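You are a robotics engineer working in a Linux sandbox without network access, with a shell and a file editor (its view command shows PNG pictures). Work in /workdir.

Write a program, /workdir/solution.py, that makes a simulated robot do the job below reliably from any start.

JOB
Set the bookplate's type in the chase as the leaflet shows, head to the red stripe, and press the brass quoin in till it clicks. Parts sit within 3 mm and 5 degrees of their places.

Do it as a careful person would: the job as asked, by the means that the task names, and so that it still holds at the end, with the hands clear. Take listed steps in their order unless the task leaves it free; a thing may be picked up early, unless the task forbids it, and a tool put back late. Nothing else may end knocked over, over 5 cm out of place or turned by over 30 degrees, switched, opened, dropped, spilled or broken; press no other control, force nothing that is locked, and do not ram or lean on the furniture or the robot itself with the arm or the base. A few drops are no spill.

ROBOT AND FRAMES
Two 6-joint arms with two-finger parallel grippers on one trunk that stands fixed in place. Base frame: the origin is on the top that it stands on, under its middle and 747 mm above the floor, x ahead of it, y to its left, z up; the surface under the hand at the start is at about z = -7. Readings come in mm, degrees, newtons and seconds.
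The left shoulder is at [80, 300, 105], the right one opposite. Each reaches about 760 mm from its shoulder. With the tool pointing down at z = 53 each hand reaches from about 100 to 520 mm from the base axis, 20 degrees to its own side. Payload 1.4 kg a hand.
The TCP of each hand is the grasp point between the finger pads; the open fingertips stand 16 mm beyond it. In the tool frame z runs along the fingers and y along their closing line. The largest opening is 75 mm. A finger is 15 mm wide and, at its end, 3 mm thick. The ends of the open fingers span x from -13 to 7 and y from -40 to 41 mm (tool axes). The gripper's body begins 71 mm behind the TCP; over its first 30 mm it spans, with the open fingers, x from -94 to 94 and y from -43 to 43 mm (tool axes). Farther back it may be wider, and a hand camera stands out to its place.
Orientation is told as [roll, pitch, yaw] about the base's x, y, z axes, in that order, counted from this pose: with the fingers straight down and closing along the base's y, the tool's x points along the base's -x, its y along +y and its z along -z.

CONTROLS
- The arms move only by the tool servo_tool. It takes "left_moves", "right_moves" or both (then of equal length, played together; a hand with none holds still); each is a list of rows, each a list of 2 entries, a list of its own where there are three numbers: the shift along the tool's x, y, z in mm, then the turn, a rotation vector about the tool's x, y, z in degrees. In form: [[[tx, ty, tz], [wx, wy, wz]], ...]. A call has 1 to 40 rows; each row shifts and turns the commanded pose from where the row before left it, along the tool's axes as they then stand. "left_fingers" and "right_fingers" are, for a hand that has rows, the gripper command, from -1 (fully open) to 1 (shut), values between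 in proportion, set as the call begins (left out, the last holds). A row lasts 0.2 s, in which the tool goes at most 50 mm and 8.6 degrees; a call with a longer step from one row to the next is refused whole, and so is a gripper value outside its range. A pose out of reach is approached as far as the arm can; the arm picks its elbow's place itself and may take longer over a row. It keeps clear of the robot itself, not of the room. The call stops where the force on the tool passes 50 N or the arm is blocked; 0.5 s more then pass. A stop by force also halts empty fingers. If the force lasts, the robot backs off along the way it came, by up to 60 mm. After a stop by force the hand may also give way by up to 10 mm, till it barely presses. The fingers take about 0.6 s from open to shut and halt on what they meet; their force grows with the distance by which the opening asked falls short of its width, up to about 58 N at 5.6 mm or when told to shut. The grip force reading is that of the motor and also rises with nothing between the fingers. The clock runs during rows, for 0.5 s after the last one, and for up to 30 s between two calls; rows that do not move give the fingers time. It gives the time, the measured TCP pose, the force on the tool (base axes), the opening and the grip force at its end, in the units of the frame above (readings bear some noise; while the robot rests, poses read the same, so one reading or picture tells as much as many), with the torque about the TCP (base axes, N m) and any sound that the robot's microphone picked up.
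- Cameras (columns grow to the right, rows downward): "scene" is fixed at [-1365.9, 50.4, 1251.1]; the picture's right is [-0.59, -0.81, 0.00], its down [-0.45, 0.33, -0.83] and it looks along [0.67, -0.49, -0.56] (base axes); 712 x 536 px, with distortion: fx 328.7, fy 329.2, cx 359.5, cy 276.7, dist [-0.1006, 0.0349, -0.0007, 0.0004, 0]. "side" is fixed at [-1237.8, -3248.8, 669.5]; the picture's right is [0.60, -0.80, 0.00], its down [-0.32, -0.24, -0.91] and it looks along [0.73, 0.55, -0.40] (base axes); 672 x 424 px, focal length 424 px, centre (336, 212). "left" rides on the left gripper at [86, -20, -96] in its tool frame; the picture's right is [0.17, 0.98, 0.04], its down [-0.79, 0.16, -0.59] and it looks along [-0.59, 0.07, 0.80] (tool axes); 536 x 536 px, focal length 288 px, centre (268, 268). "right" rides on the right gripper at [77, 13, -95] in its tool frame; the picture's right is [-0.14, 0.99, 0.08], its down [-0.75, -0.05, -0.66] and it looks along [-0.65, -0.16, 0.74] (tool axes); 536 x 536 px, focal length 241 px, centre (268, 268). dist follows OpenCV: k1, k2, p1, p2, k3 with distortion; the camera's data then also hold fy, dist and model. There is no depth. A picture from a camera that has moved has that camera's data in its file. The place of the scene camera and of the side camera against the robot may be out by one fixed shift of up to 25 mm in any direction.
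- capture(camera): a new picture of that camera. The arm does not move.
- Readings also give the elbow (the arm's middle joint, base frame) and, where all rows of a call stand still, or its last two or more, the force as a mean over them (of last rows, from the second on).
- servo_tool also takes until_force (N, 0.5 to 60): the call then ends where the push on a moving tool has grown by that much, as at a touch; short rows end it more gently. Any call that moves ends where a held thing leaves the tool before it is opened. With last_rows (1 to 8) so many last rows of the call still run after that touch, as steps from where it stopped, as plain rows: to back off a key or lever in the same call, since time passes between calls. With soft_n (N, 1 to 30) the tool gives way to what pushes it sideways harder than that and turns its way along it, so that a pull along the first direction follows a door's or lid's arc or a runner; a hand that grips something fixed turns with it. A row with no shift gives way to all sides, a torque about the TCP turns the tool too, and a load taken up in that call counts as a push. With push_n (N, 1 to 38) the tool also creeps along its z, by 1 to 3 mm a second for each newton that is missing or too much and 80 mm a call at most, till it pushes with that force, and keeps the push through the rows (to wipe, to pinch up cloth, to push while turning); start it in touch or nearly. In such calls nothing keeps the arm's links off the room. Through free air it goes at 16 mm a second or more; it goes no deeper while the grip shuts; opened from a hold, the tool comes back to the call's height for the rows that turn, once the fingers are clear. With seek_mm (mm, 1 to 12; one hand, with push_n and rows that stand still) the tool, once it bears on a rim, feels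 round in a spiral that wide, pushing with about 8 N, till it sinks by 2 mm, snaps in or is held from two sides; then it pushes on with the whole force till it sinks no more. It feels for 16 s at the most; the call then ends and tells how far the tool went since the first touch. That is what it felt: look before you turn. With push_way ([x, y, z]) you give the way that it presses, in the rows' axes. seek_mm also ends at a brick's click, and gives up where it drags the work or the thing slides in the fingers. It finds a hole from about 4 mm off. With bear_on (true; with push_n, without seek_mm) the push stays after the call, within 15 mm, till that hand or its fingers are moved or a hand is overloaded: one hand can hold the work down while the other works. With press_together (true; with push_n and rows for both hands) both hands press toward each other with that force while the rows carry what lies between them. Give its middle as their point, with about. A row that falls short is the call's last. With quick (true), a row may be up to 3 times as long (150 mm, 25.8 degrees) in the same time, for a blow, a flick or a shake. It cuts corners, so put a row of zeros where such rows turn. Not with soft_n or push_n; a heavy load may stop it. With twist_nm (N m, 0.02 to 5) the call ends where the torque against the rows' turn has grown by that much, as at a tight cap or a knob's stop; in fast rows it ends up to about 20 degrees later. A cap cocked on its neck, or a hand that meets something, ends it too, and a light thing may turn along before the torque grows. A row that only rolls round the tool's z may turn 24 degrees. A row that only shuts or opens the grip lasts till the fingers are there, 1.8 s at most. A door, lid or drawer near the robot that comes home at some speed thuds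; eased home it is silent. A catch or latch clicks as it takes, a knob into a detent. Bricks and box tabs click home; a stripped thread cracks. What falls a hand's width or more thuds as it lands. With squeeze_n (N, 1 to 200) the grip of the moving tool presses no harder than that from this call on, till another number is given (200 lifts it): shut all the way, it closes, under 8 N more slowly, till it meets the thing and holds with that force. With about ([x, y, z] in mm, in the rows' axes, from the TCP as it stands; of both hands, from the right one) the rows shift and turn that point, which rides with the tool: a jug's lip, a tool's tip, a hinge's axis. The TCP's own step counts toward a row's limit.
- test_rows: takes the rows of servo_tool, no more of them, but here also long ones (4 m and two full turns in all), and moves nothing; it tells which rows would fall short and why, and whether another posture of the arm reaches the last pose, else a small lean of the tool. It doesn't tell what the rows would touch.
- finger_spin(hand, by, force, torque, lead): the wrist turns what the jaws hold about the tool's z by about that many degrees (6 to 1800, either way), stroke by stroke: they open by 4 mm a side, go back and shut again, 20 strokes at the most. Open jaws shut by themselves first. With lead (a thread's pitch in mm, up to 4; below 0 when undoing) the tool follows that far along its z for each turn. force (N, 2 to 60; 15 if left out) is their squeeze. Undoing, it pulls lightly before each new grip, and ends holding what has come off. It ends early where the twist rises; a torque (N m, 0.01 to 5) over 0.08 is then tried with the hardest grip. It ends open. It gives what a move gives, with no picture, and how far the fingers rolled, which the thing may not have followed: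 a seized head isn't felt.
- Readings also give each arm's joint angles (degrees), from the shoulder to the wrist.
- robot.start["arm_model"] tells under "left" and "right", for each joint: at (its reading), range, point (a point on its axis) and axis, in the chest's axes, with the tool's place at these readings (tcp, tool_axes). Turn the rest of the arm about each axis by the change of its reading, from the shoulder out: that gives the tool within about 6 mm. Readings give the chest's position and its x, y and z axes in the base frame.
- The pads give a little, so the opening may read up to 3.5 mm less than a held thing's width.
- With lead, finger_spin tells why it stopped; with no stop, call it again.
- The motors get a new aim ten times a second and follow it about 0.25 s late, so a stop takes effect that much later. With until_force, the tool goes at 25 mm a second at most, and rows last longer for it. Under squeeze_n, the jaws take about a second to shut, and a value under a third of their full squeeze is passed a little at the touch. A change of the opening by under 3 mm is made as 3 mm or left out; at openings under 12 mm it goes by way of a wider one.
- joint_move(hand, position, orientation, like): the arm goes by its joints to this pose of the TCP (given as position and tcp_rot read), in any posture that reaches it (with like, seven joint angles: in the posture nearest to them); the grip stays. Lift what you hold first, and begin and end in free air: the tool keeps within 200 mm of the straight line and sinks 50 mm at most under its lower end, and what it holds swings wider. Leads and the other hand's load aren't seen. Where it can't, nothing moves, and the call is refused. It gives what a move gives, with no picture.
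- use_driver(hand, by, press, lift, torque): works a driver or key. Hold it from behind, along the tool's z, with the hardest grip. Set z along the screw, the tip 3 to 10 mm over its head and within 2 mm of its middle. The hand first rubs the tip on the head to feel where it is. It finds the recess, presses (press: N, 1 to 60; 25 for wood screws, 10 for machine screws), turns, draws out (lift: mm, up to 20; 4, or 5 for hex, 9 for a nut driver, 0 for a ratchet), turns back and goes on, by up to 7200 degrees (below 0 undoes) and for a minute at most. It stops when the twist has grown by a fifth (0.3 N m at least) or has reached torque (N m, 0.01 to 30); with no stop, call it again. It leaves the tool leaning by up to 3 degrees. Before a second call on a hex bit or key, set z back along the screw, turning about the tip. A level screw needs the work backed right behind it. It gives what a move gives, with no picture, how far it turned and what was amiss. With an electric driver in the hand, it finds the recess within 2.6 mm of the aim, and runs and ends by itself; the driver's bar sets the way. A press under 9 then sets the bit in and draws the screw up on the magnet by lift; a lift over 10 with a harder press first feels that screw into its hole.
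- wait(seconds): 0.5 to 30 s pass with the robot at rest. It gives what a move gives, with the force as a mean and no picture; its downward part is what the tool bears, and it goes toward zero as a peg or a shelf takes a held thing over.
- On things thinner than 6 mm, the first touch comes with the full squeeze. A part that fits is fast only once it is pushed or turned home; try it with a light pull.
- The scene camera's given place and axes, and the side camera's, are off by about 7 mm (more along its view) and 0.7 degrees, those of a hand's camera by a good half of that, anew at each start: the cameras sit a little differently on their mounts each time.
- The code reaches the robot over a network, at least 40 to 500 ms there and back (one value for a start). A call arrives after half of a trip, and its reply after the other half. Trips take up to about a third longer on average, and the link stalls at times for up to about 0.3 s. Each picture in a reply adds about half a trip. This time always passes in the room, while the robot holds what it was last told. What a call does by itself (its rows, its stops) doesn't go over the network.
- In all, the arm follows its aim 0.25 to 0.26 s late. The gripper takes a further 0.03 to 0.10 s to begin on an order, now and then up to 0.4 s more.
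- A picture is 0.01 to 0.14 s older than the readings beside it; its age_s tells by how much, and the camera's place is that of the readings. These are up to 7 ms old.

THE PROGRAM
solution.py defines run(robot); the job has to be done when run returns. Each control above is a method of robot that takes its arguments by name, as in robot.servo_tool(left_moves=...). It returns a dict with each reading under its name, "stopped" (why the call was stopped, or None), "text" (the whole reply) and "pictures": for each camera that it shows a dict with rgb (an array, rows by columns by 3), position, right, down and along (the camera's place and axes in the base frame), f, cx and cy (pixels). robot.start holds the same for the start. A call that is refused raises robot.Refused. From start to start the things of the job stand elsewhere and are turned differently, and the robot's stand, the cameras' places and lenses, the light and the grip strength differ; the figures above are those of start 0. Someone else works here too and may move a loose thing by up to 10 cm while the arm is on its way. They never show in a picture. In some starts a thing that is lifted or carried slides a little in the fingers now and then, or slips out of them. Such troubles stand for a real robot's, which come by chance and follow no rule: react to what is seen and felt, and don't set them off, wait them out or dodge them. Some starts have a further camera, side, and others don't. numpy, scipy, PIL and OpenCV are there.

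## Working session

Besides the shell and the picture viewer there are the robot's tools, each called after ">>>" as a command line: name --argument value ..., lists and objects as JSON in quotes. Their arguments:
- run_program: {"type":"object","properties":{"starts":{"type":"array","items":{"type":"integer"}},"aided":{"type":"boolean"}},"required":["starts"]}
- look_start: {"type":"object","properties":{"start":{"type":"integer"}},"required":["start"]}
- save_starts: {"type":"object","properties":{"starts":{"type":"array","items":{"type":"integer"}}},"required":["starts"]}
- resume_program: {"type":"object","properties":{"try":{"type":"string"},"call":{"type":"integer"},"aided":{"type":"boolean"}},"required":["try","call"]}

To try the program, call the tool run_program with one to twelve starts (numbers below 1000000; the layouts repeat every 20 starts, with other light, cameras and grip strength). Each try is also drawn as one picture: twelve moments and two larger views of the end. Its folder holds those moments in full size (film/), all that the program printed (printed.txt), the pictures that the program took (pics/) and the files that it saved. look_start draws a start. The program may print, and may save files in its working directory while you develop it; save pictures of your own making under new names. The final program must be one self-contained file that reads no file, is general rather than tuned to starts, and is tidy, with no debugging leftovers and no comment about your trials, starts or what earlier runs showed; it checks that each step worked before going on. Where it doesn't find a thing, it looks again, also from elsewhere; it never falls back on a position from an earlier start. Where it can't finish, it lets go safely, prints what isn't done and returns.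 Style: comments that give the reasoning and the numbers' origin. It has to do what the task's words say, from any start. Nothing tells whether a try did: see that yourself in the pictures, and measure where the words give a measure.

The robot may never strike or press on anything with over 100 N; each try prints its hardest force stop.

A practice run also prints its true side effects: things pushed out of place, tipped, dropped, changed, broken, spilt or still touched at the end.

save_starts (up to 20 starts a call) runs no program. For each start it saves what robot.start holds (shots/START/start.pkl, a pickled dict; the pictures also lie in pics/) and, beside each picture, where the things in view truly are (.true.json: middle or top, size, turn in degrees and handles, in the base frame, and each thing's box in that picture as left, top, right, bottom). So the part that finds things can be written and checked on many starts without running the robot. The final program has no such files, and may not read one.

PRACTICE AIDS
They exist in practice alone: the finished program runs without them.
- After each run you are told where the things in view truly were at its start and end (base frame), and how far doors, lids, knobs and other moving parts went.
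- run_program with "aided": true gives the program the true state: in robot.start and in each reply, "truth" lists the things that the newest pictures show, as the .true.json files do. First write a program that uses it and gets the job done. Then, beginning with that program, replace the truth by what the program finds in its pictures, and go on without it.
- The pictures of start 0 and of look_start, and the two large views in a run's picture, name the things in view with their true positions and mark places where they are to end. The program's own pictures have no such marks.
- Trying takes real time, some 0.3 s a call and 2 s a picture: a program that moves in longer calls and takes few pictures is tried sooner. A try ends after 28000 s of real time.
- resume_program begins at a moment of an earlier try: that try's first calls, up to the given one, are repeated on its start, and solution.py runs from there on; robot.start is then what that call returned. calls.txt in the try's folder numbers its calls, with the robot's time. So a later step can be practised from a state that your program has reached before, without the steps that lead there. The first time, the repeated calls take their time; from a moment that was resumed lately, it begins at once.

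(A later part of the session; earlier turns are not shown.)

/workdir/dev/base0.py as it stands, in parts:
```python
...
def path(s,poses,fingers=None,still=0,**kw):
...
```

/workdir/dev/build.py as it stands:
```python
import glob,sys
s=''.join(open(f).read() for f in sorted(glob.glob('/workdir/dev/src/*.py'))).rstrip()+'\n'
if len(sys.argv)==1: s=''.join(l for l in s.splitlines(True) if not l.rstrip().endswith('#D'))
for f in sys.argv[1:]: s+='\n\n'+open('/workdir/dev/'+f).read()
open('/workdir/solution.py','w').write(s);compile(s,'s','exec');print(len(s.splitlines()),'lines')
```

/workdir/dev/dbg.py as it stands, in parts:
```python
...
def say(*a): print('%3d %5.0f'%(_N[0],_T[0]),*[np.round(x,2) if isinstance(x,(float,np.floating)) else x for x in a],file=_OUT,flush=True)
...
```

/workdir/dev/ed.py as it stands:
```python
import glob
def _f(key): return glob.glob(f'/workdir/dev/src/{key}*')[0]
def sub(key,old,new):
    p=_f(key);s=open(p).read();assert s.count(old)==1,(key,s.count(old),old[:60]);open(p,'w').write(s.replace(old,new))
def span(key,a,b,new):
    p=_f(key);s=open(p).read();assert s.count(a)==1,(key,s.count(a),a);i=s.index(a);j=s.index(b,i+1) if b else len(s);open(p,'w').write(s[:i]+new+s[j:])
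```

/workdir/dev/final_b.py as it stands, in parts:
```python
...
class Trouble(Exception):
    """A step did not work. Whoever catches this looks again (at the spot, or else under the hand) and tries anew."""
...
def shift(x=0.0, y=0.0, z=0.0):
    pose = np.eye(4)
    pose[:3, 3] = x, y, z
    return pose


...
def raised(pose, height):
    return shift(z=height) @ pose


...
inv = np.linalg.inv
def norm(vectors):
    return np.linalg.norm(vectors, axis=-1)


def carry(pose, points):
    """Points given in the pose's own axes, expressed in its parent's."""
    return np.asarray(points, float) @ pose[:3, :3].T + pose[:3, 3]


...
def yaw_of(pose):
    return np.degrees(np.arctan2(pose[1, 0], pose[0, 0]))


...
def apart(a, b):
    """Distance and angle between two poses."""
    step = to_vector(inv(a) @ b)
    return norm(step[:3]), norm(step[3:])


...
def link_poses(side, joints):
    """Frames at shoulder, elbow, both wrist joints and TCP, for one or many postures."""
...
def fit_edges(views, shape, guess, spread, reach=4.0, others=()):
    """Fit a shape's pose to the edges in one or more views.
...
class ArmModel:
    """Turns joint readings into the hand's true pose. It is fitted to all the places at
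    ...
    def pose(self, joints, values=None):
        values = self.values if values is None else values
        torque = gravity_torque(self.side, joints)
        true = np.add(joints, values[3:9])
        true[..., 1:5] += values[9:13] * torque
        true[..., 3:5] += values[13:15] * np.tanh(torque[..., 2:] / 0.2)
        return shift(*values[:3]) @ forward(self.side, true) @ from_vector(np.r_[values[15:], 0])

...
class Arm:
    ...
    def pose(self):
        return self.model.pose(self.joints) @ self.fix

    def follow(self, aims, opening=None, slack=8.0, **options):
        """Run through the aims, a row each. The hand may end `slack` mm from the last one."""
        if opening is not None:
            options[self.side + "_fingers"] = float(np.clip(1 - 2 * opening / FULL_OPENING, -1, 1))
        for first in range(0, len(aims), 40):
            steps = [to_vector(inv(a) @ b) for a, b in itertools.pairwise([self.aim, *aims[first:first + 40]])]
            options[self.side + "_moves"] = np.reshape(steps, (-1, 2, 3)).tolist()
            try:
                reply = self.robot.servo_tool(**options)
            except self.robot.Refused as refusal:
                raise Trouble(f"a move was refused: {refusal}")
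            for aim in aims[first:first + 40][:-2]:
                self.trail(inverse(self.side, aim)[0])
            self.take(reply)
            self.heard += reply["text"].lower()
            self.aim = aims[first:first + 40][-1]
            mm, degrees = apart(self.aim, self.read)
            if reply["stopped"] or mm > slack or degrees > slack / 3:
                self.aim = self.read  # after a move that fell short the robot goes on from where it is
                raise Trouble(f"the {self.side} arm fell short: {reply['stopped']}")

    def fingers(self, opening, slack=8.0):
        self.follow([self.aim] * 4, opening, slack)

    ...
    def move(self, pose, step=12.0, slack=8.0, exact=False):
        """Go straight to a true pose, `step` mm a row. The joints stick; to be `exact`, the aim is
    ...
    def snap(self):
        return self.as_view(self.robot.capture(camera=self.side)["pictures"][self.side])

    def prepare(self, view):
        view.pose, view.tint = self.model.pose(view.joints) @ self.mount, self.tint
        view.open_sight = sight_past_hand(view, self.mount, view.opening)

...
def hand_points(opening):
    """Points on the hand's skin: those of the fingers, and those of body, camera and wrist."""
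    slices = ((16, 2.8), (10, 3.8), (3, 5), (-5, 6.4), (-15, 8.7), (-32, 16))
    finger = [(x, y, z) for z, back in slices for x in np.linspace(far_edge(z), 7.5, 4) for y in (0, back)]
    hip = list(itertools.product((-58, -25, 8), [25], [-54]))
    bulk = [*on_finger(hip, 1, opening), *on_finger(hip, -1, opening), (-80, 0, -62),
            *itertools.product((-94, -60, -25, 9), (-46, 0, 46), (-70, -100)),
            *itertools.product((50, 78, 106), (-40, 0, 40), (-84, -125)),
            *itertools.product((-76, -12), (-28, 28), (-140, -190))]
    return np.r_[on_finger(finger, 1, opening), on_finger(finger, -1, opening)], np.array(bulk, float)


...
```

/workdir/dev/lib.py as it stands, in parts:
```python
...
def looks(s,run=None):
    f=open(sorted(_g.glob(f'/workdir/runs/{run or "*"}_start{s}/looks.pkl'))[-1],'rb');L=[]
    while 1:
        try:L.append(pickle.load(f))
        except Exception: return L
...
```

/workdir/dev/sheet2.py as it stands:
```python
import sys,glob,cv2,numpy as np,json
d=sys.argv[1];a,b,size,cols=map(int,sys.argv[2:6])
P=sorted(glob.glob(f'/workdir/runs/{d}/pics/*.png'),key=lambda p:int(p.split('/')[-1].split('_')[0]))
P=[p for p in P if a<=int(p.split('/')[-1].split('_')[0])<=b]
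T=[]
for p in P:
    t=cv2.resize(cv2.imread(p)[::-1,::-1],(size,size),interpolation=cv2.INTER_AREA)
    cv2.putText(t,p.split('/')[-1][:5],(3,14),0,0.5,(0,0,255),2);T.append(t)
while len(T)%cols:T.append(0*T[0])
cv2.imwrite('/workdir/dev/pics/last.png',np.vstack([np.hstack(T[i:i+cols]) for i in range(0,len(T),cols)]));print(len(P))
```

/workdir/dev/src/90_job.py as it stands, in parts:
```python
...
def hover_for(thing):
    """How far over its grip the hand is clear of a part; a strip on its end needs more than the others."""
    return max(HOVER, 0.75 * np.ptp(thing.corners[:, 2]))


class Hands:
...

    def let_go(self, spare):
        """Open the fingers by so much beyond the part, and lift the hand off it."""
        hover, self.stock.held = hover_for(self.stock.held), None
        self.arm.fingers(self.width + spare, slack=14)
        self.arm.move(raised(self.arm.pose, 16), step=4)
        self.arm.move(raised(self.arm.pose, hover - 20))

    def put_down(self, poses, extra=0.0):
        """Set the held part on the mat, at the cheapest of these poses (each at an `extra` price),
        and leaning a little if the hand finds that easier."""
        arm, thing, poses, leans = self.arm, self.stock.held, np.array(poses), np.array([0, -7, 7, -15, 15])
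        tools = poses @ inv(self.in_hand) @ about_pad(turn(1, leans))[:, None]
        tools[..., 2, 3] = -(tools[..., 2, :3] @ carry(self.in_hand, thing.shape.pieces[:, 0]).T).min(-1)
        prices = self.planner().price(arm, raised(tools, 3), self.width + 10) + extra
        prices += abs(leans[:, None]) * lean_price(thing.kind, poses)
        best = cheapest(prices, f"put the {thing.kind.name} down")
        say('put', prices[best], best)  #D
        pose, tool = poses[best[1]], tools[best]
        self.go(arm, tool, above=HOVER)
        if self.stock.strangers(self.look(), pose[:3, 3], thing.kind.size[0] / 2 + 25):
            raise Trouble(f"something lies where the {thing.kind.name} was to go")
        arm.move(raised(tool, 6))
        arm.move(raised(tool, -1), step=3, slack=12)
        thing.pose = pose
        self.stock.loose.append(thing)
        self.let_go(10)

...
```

View /workdir/dev/pics/last.png

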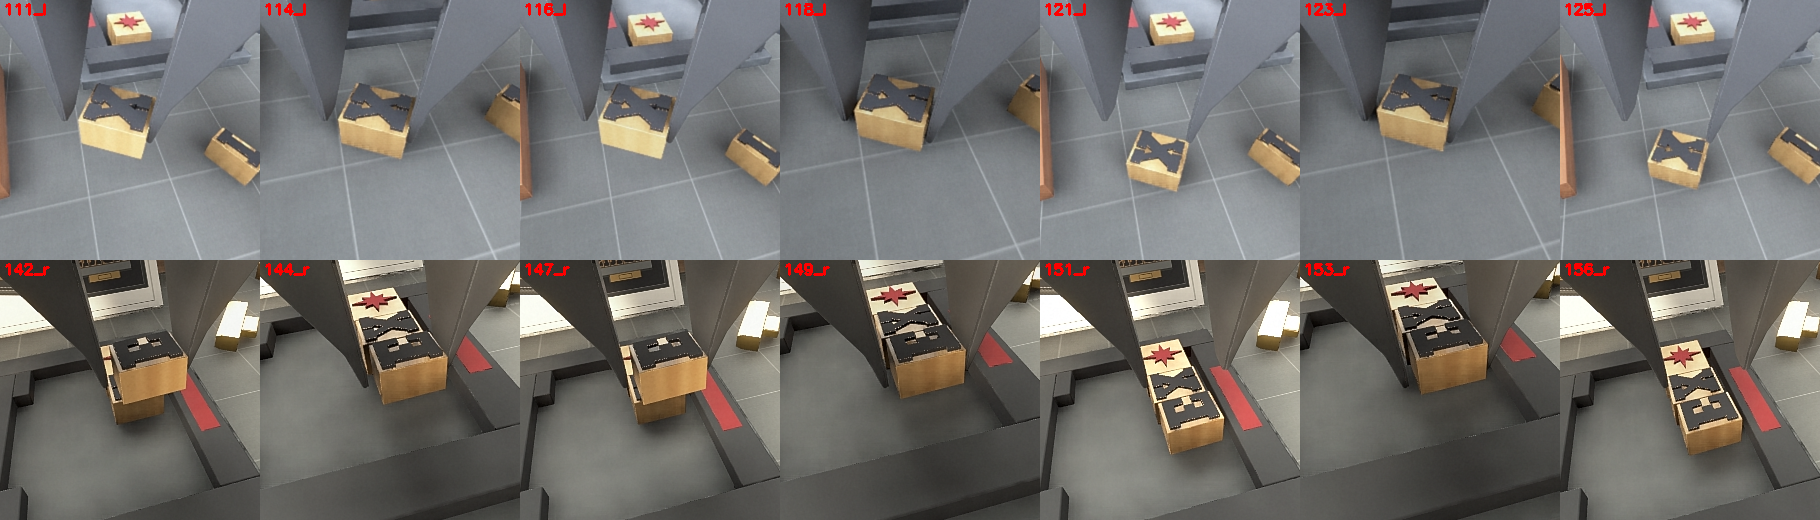

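```bash
cd /workdir && grep -B6 -A12 "short" runs/032_start3008/out.txt | cut -c1-400; echo; grep -B6 -A8 "Trouble" runs/032_start217/out.txt | cut -c1-250; echo; grep -B3 -A14 "Trouble" runs/032_start3001/out.txt | cut -c1-250; grep -h " short " runs/02[4-9]*/out.txt | grep -v "stopped in" | cut -c1-330
```

```text
201   422 plan S right 3.43 take 1.53 [ 210. -180.] 0 0 16.0
203   427 see S True [ -0.   -0.2   0.    0.    0.  179.8] 0.9
203   427   lead S -4.9
203   427 plan S right 3.15 take 1.23 [ 210. -180.] 0 0 16.0
205   431 see S True [ 0.  -0.1  0.   0.   0.   0.1] 0.89
205   431   lead S 9.7
209   437 short 10.38 2.83 [ 57.84  30.49 106.53  64.43  32.04 -60.19] [ 57.78  29.68 106.45  67.17  32.29 -61.59] ['head pan, tilt: [-3.5, 56.4]']
209   437 Trouble Trouble('the right arm fell short: None') ['advance', 'bring_on', 'take', 'steer', 'move', 'follow']
218   456 gone ['bar']
218   456   forme star -0.7 -0.1 -0 (0.0) X -0.7 -0.1 0 (0.0) E -0.6 -0.2 0 (0.0) star -0.0 0.1 0 (0.0) reglet 2.5 -0.0 0 (0.0)
218   456 stock 0.94 quoin:0.65[ 0.  1. -0.] bar:0.79 missing [] lumps 3
218   456 plan S right 3.3 take 1.38 [ 210. -180.] 0 0 16.0
221   469 see S True [-0.8  0.   0.   0.   0.  -1. ] 0.51
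221   469   lead S 10.8
228   478 took S 0.57 [-0.3 -0.6  0.   0.6 -0.9  0. ] -1.13
229   481 put 0.65 (np.int64(0), np.int64(0))
236   499 plan S right 0.21 take 0.07 goal 0 0 16.0
238   507 see S True [-0.5  1.2 -0.  -0.  -0.   0.1] 0.81
238   507   lead S 14.3
245   516 took S 0.82 [-1.4  0.2 -0.8  0.7 -0.2 -0. ] -1.13

217   407 see I True [   0.     0.1   -0.    -0.    -0.  -179.6] 0.77
222   414 took I 0.68 [ 0.1  0.4 -0.7  0.5  0.1 -0.3] -0.81
225   421   at [ 5.1 -7.  41.5  0.1 -0.4 -0.2] lag [-0.2 -0.2  0.1]
227   423   at [ 4.4 -7.7 30.7  0.2 -0.3 -0.2] lag [-0.3 -0.  -0.8]
231   428   slip [ 0.9 -0.1  0.1 -0.  -2.2 -0.1] 0.42 0.4 0.56 35.3
231   428   chase True [ 5.3 -1.8  0.2  0.2  0.  -0.1] 0.31
231   428 Trouble Trouble('the chase is not where it was') ['advance', 'set_in', 'check', 'see_chase']
232   431 put -1.37 (np.int64(0), np.int64(212))
246   461 gone []
246   461   chase True [-0.1  0.3 -1.2 -0.5 -0.1 -0.1] 0.59
246   461   forme star -0.8 -0.4 -0 (0.8) X -0.5 -0.5 0 (0.7) E -0.2 -0.5 -0 (0.7) star -0.6 -0.5 0 (0.8) reglet -0.4 -0.6 -0 (0.8) S -0.8 -6.8 0 (0.9)
246   461 stock 1.06 B:0.75 bar:0.72 quoin:0.72[0. 1. 0.] missing [] lumps 5
246   461 plan I left 0.29 take 0.06 goal 0 0 16.0
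248   470 see I True [   0.6   -0.1    0.     0.     0.  -180. ] 0.71
254   477 took I 0.71 [ 0.  -0.2  0.5 -0.2 -0.4 -0.2] -1.11
--
295   552   at [ 3.5 -9.2 39.7  0.1  0.3  0.3] lag [ 0.2 -0.1  0.1]
297   554   at [ 3.2 -8.9 30.4 -0.1  0.3  0.2] lag [ 0.6  0.1 -0.2]
301   559   at [-1.1 -8.7  0.  -0.4 -0.2 -0.1] lag [-0.7 -0.3 -2.2]
305   565   forme S -0.8 -7.8 0 (0.7) I -0.7 -7.9 0 (0.6) R -0.6 -8.8 0 (0.8)
305   565 plan B left 2.43 take 0.67 [290. 180.] 0 0 16.0
307   572 see B True [  6.4  -2.7  -0.   -0.    0.  167.1] 0.46
307   572 Trouble Trouble('the B is not where it was') ['advance', 'bring_on', 'see_loose']
310   580 gone []
310   580   forme star -0.8 -0.4 -0 (0.0) X -0.5 -0.5 0 (0.0) E -0.2 -0.5 -0 (0.0) star -0.6 -0.5 0 (0.0) reglet -0.4 -0.6 -0 (0.0) S -0.8 -7.8 0 (0.0) I -0.7 -7.9 0 (0.0) R -0.6 -8.8 0 (0.0)
310   580 stock 1.06 bar:0.72 quoin:0.72[0. 1. 0.] B:0.78 missing [] lumps 6
310   580 plan B left 3.81 take 2.17 [290. 180.] 0 0 16.0
312   583 plan B left 3.81 take 2.17 [290. 180.] 0 0 16.0
314   592 see B True [-0.5  0.1  0.   0.   0.  -0. ] 0.53
322   601 took B 0.58 [ 2.2 -1.   0.2  0.  -0.1  0.3] -1.11
323   604 put 0.13 (np.int64(0), np.int64(0))

475   759 put 0.22 (np.int64(0), np.int64(0))
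482   774 plan quoin left 3.57 take 0.43 [ 80. 490.] 0 0 16.0
484   783 see quoin True [  10.7    0.    11.1    0.  -177.8   -0. ] 0.24
484   783 Trouble Trouble('the quoin is not where it was') ['advance', 'bring_on', 'see_loose']
491   799 gone []
491   799   forme star 0.0 0.0 0 (0.0) X 0.0 0.0 0 (0.0) E -0.0 0.0 0 (0.0) star -0.0 -0.0 0 (0.0) reglet 0.0 -0.0 0 (0.0) S -0.6 -0.4 -1 (0.0) I -0.6 -0.5 -1 (0.0) R -0.6 -0.4 0 (0.0) B -0.5 -0.4 -0 (0.0) I -0.4 -0.4 0 (0.0) L -0.3 -0.4 -0 (0.0) bar
491   799 stock 0.93 quoin:0.74[ 0.  1. -0.] missing [] lumps 9
491   799 plan quoin left 3.93 take 0.72 [ 80. 490.] 0 0 16.0
493   812 see quoin True [ 0.1  0.  -0.5 -0.  -0.3 -0. ] 0.63
498   817 took quoin 0.6 [-0.4  0.5 -1.  -0.3  0.2  0.2] -0.64
499   819 put 1.51 (np.int64(3), np.int64(0))
506   831 plan quoin left 0.67 take 0.14 goal 0 0 16.0
508   836 see quoin True [ 0.5 -7.   0.   0.  -0.  -0.1] 0.64
508   836 plan quoin left 1.72 take 0.08 [230. 160.] 0 0 16.0
510   840 see quoin True [-0.2 -0.3  0.   0.  -0.  -0.5] 0.67
516   846 took quoin 0.7 [ 0.2 -0.1 -0.2  0.1 -0.1  0.1] -0.64
517   848 put 0.06 (np.int64(0), np.int64(0))
524   862 plan quoin left 0.59 take 0.06 goal 0 0 16.0
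126   241 short 14.75 0.4 [ 32.51 -36.02 150.63  62.35  -4.98 -70.42] [ 32.1  -37.05 147.64  66.36  -4.97 -70.24] ['head pan, tilt: [2.7, 58.3]']
137   272 short 11.34 0.15 [ 52.05 -36.61 150.77  65.87   9.5   89.51] [ 51.66 -37.21 148.39  68.96   9.5   90.22] ['head pan, tilt: [2.7, 58.3]']
141   276 short 17.06 0.86 [ 76.36 -20.74 148.83  56.07  39.54  94.87] [ 75.4  -22.87 146.03  60.99  39.93  95.63] []
131   288 short 9.23 0.2 [ 33.1  -36.21 150.59  62.51  -5.49 -71.21] [ 32.85 -36.54 148.59  64.92  -5.52 -71.17] []
142   324 short 11.65 0.22 [ 51.37 -36.87 150.84  65.99   9.9   90.23] [ 51.35 -37.19 148.29  68.86  10.    90.27] []
153   362 short 11.35 0.52 [ 33.21 -36.   150.58  62.44  -5.43 -71.2 ] [ 32.71 -36.44 148.15  65.37  -5.45 -71.05] []
166   401 short 10.84 0.09 [ 50.79 -36.55 150.69  66.09  10.1   90.61] [ 50.56 -37.11 148.41  69.07  10.1   90.97] []
175   437 short 14.05 0.03 [ 92.25 -19.85 145.75  69.96 -15.75  46.59] [ 92.54 -21.4  143.33  74.08 -15.63  46.15] []
196   320 short 10.61 0.41 [ 62.99   4.83 127.91  52.42   5.84 -33.26] [ 63.16   3.68 126.48  55.01   6.   -33.06] []
115   277 short 21.76 0.21 [-30.33 -17.52 140.74  71.69   0.56  45.91] [-30.85 -18.87 136.49  77.35   0.51  46.4 ] []
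125   306 short 25.4 1.34 [-31.28 -17.72 140.76  71.67   0.73  46.18] [-30.4  -18.46 135.38  77.91   0.65  46.46] []
222   442 short 8.88 0.71 [ 57.83  30.08 107.47  63.69  31.66 -60.08] [ 57.9   29.09 106.79  65.52  31.77 -60.77] []
450   894 short 11.14 2.52 [  6.48  42.73  86.6   11.61  15.95 -60.86] [  6.88  42.9   86.34   9.22  16.68 -61.41] []
```

```bash
cd /workdir && python3 dev/build.py dbg.py && cd dev && cat > /tmp/g.py <<'EOF'
import sys; sys.path.insert(0,'/workdir/dev')
from lib import *
L=looks('3008')
e=min(L,key=lambda e:abs(e['n']-207));print(e['n'],e['side'])
m=ArmModel('right');m.values=e['values']
for q in ([57.84,30.49,106.53,64.43,32.04,-60.19],[57.78,29.68,106.45,67.17,32.29,-61.59]):
    T=m.pose(np.array(q));print(T.round(2));print('cam',(T@e['mount'])[:3,3])
    f,b=hand_points(40);P=carry(T,b);print(P[np.argsort(norm(P[:,:2]))[:4]]); print('low',P[np.argsort(P[:,2])[:4]]); print('tips',carry(T,f)[np.argsort(carry(T,f)[:,2])[:2]])
    print([fr[:3,3].round() for fr in link_poses('right',q)])
for k,p in e['items']: print(k,p[:3,3].round(),round(yaw_of(p)))
EOF
python3 /tmp/g.py; cd ..; python3 - <<'EOF'
import glob
d='runs/032_start3008'
P=sorted(glob.glob(d+'/pics/*.png'),key=lambda p:int(p.split('/')[-1].split('_')[0]))
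P=[p.split('/')[-1] for p in P if not p.split('/')[-1].startswith('000')]
caps=[c for c in (l.split() for l in open(d+'/calls.txt')) if c[-1]=='capture']
print([(p,c[0]) for p,c in zip(P,caps) if 200<int(c[0])<230])
EOF
```

```text
2467 lines
207 right
[[ -0.8    0.04  -0.6  109.31]
 [  0.03   1.     0.03  -4.36]
 [  0.6    0.    -0.8   22.17]
 [  0.     0.     0.     1.  ]]
cam [102.32  16.02 150.46]
[[ 75.56  -3.01 153.13]
 [ 73.91 -42.97 153.12]
 [ 77.21  36.96 153.15]
 [ 97.86  -3.92 136.23]]
low [[224.52 -55.14  21.2 ]
 [226.41  -9.18  21.22]
 [228.3   36.78  21.23]
 [210.43  -8.52  23.29]]
tips [[103.9  -26.95   5.49]
 [104.01 -24.15   5.49]]
[array([  71., -283.,  105.]), array([ 142., -170.,  332.]), array([254.,   9., 194.]), array([240., -14., 125.]), array([103.,  -4.,  21.])]
[[ -0.78   0.06  -0.62 105.81]
 [  0.07   1.     0.01  -8.59]
 [  0.62  -0.04  -0.79  30.89]
 [  0.     0.     0.     1.  ]]
cam [101.97  17.01 158.37]
[[ 74.87  -1.29 162.34]
 [ 72.36 -41.18 163.97]
 [ 77.37  38.6  160.72]
 [ 96.78  -3.37 145.04]]
low [[225.61  29.82  25.88]
 [222.73 -16.05  27.75]
 [219.85 -61.93  29.62]
 [206.82 -14.96  30.12]]
tips [[102.41  13.77  13.38]
 [102.24  10.98  13.49]]
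[array([  71., -283.,  105.]), array([ 140., -172.,  334.]), array([254.,   8., 199.]), array([238., -17., 131.]), array([100.,  -9.,  30.])]
chase [ 363. -143.    0.] 2
B [423. 182.  -0.] 121
R [224. 126.  -0.] 112
I [358. 256.  -0.] 93
I [409.  34.  -0.] 21
L [ 132. -193.   -0.] 124
P [452. 131.   0.] -146
S [100.  -5.   0.] -3
F [330. 159.   0.] -109
bar [185. -45.   0.] 124
quoin [ 448. -304.    8.] -70
star [ 319. -108.   11.] 2
X [ 349. -107.   11.] 2
E [ 374. -106.   11.] 2
star [ 403. -105.   11.] 2
reglet [ 365. -127.   11.] 2
[('236_right.png', '201'), ('238_right.png', '203'), ('240_right.png', '205'), ('242_right.png', '207'), ('249_right.png', '213'), ('251_right.png', '215'), ('254_left.png', '218'), ('258_right.png', '221'), ('260_right.png', '223'), ('265_right.png', '228')]
```

```bash
cd /workdir/dev && cat > /tmp/g.py <<'EOF'
import sys; sys.path.insert(0,'/workdir/dev')
from lib import *
for s in ('3008','148'):
  L=looks(s);last=None
  for e in L:
    for k,p in e['items']:
        if k=='bar' and (last is None or max(apart(p,last))>0.3): print(s,e['n'],p[:3,3].round(1),round(yaw_of(p),1),p[2,:3].round(1));last=p
EOF
python3 /tmp/g.py; cd ..; python3 dev/sheet2.py 032_start3008 240 265 440 4
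```

```text
3008 34 [184.7 -44.5   0. ] 123.6 [ 0. -0.  1.]
3008 221 [180.7 -52.1   0. ] 121.5 [-0.  0.  1.]
3008 453 [ 363.6 -176.5   10.2] 1.9 [-0.  0.  1.]
3008 455 [ 363.3 -176.5   10.7] 1.7 [-0.  0.  1.]
3008 457 [ 363.5 -176.2   10.7] 1.7 [ 0. -0.  1.]
3008 464 [ 363.3 -171.1   10.7] 1.8 [-0. -0.  1.]
3008 466 [ 363.4 -171.6   10.5] 1.6 [-0.  0.  1.]
3008 497 [ 363.3 -171.8   10.7] 1.7 [-0.  0.  1.]
3008 519 [ 363.3 -171.4   10.8] 1.8 [-0.  0.  1.]
148 34 [184.5 -44.5  -0. ] 123.6 [0. 0. 1.]
148 440 [182.  -49.4   0. ] 123.2 [0. 0. 1.]
148 469 [ 363.2 -176.    10.3] 1.8 [-0.  0.  1.]
148 471 [ 362.9 -176.4   10.9] 1.6 [-0. -0.  1.]
148 473 [ 362.9 -176.2   11.2] 1.5 [ 0. -0.  1.]
148 480 [ 362.7 -171.2   11. ] 1.7 [ 0. -0.  1.]
148 482 [ 363.  -172.2   10.7] 1.2 [0. 0. 1.]
148 512 [ 362.9 -172.3   11. ] 1.2 [-0.  0.  1.]
8
```

View /workdir/dev/pics/last.png

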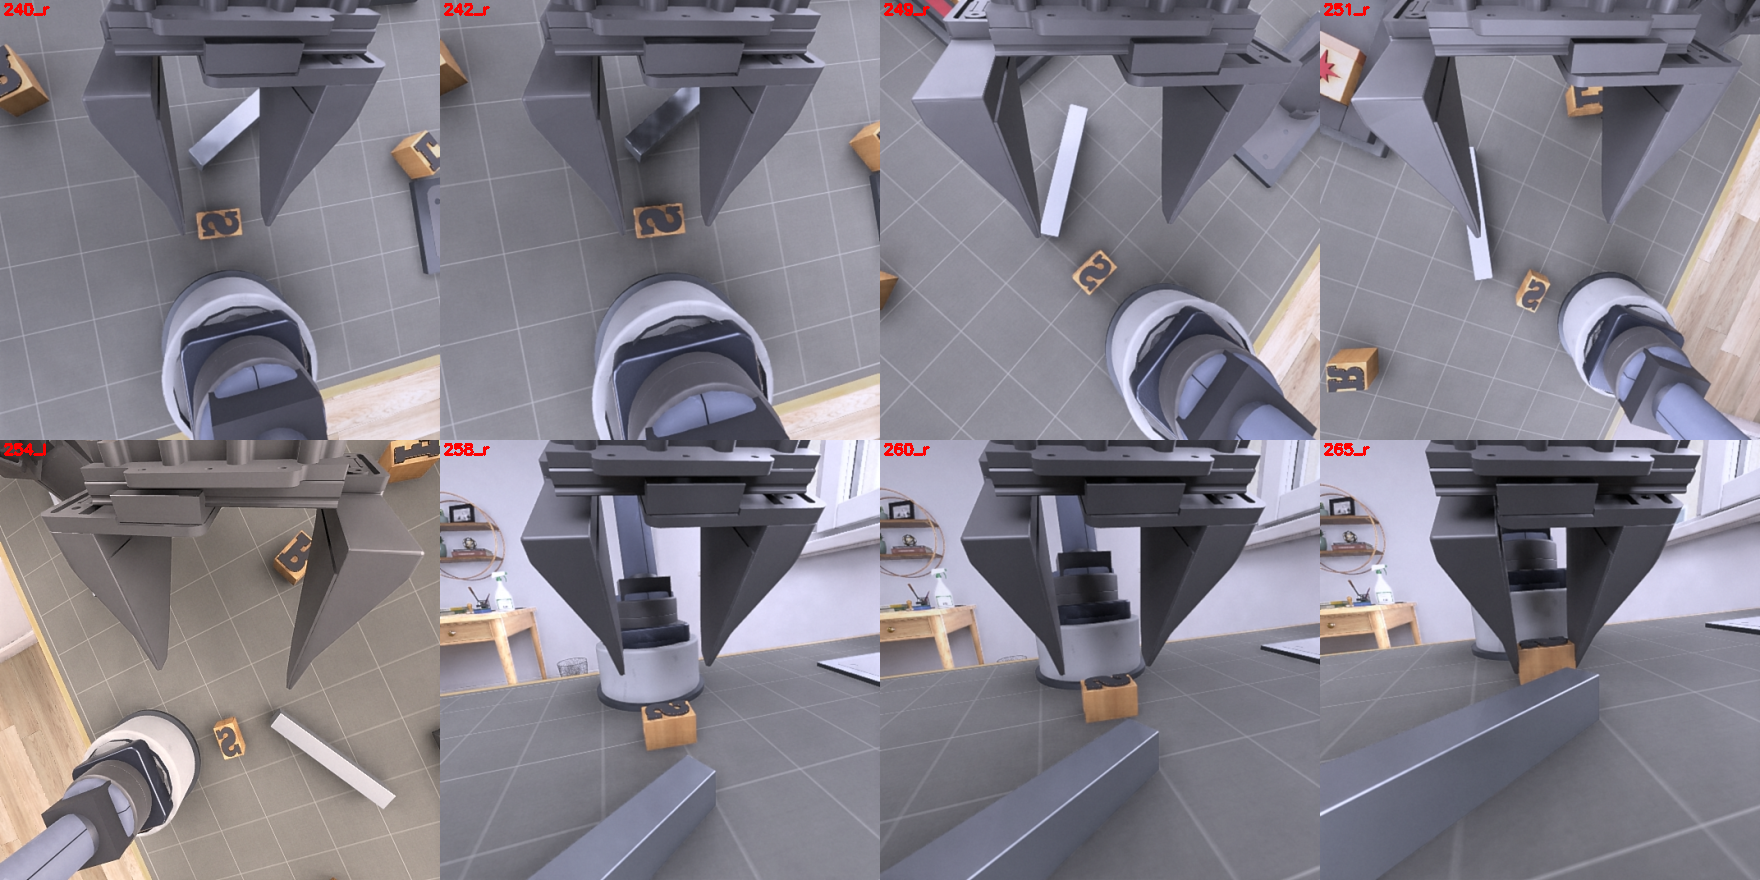

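```bash
cd /workdir && cat > /tmp/e4.py <<'EOF'
import sys; sys.path.insert(0,'/workdir/dev')
from ed import *
sub('85','''    hip = list(itertools.product((-58, -25, 8), [25], [-54]))
''','''    hip = [*itertools.product((-58, -25, 8), [25], [-54]), (-63, 0, -34), (-63, 20, -34)]  # a finger's broad root
''')
sub('50','''raise Trouble(f"the {self.side} arm fell short: {reply['stopped']}")''','''raise Trouble(f"the {self.side} arm {reply['stopped'] or 'fell short of its aim'}")''')
span('90','    def let_go(self, spare):','    def put_down(','''    def clings(self, thing, risen):
        """True if the picture shows the part on either finger, rather than where the hand has left it."""
        view = self.arm.snap()
        self.arm.prepare(view)
        tool, gap = view.pose @ inv(self.arm.mount), (self.arm.opening - self.width) / 2
        along, left = (max(fit_edges([view], thing.shape, raised(tool @ shift(y=y) @ self.in_hand, z),
                                     [0.7] * 3 + [1] * 3 + [0], 2).score for y in (-gap, 0, gap)) for z in (0, -risen))
        say('  cling', thing.kind.name, along, left, risen)  #D
        return along > max(0.35, left + 0.15)

    def let_go(self, spare):
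        """Open the fingers by so much beyond the part, and lift the hand off it. A light part can cling to a finger.
        That is looked for while it is still between the chase's walls; it is then stood down and stripped off."""
        arm, thing, self.stock.held = self.arm, self.stock.held, None
        arm.fingers(self.width + spare, slack=14)
        down = arm.pose
        for deeper in (4, 6, 8):
            arm.move(raised(down, 9), step=4)
            if not self.clings(thing, (arm.pose - down)[2, 3]):
                break
            print(f"The {thing.kind.name} clings to a finger and is stripped off.")
            arm.move(raised(down, -deeper), step=4, slack=14)
        arm.move(raised(down, hover_for(thing) - 4), step=8)

''')
EOF
python3 /tmp/e4.py && python3 dev/build.py dbg.py
```

```text
2484 lines
```

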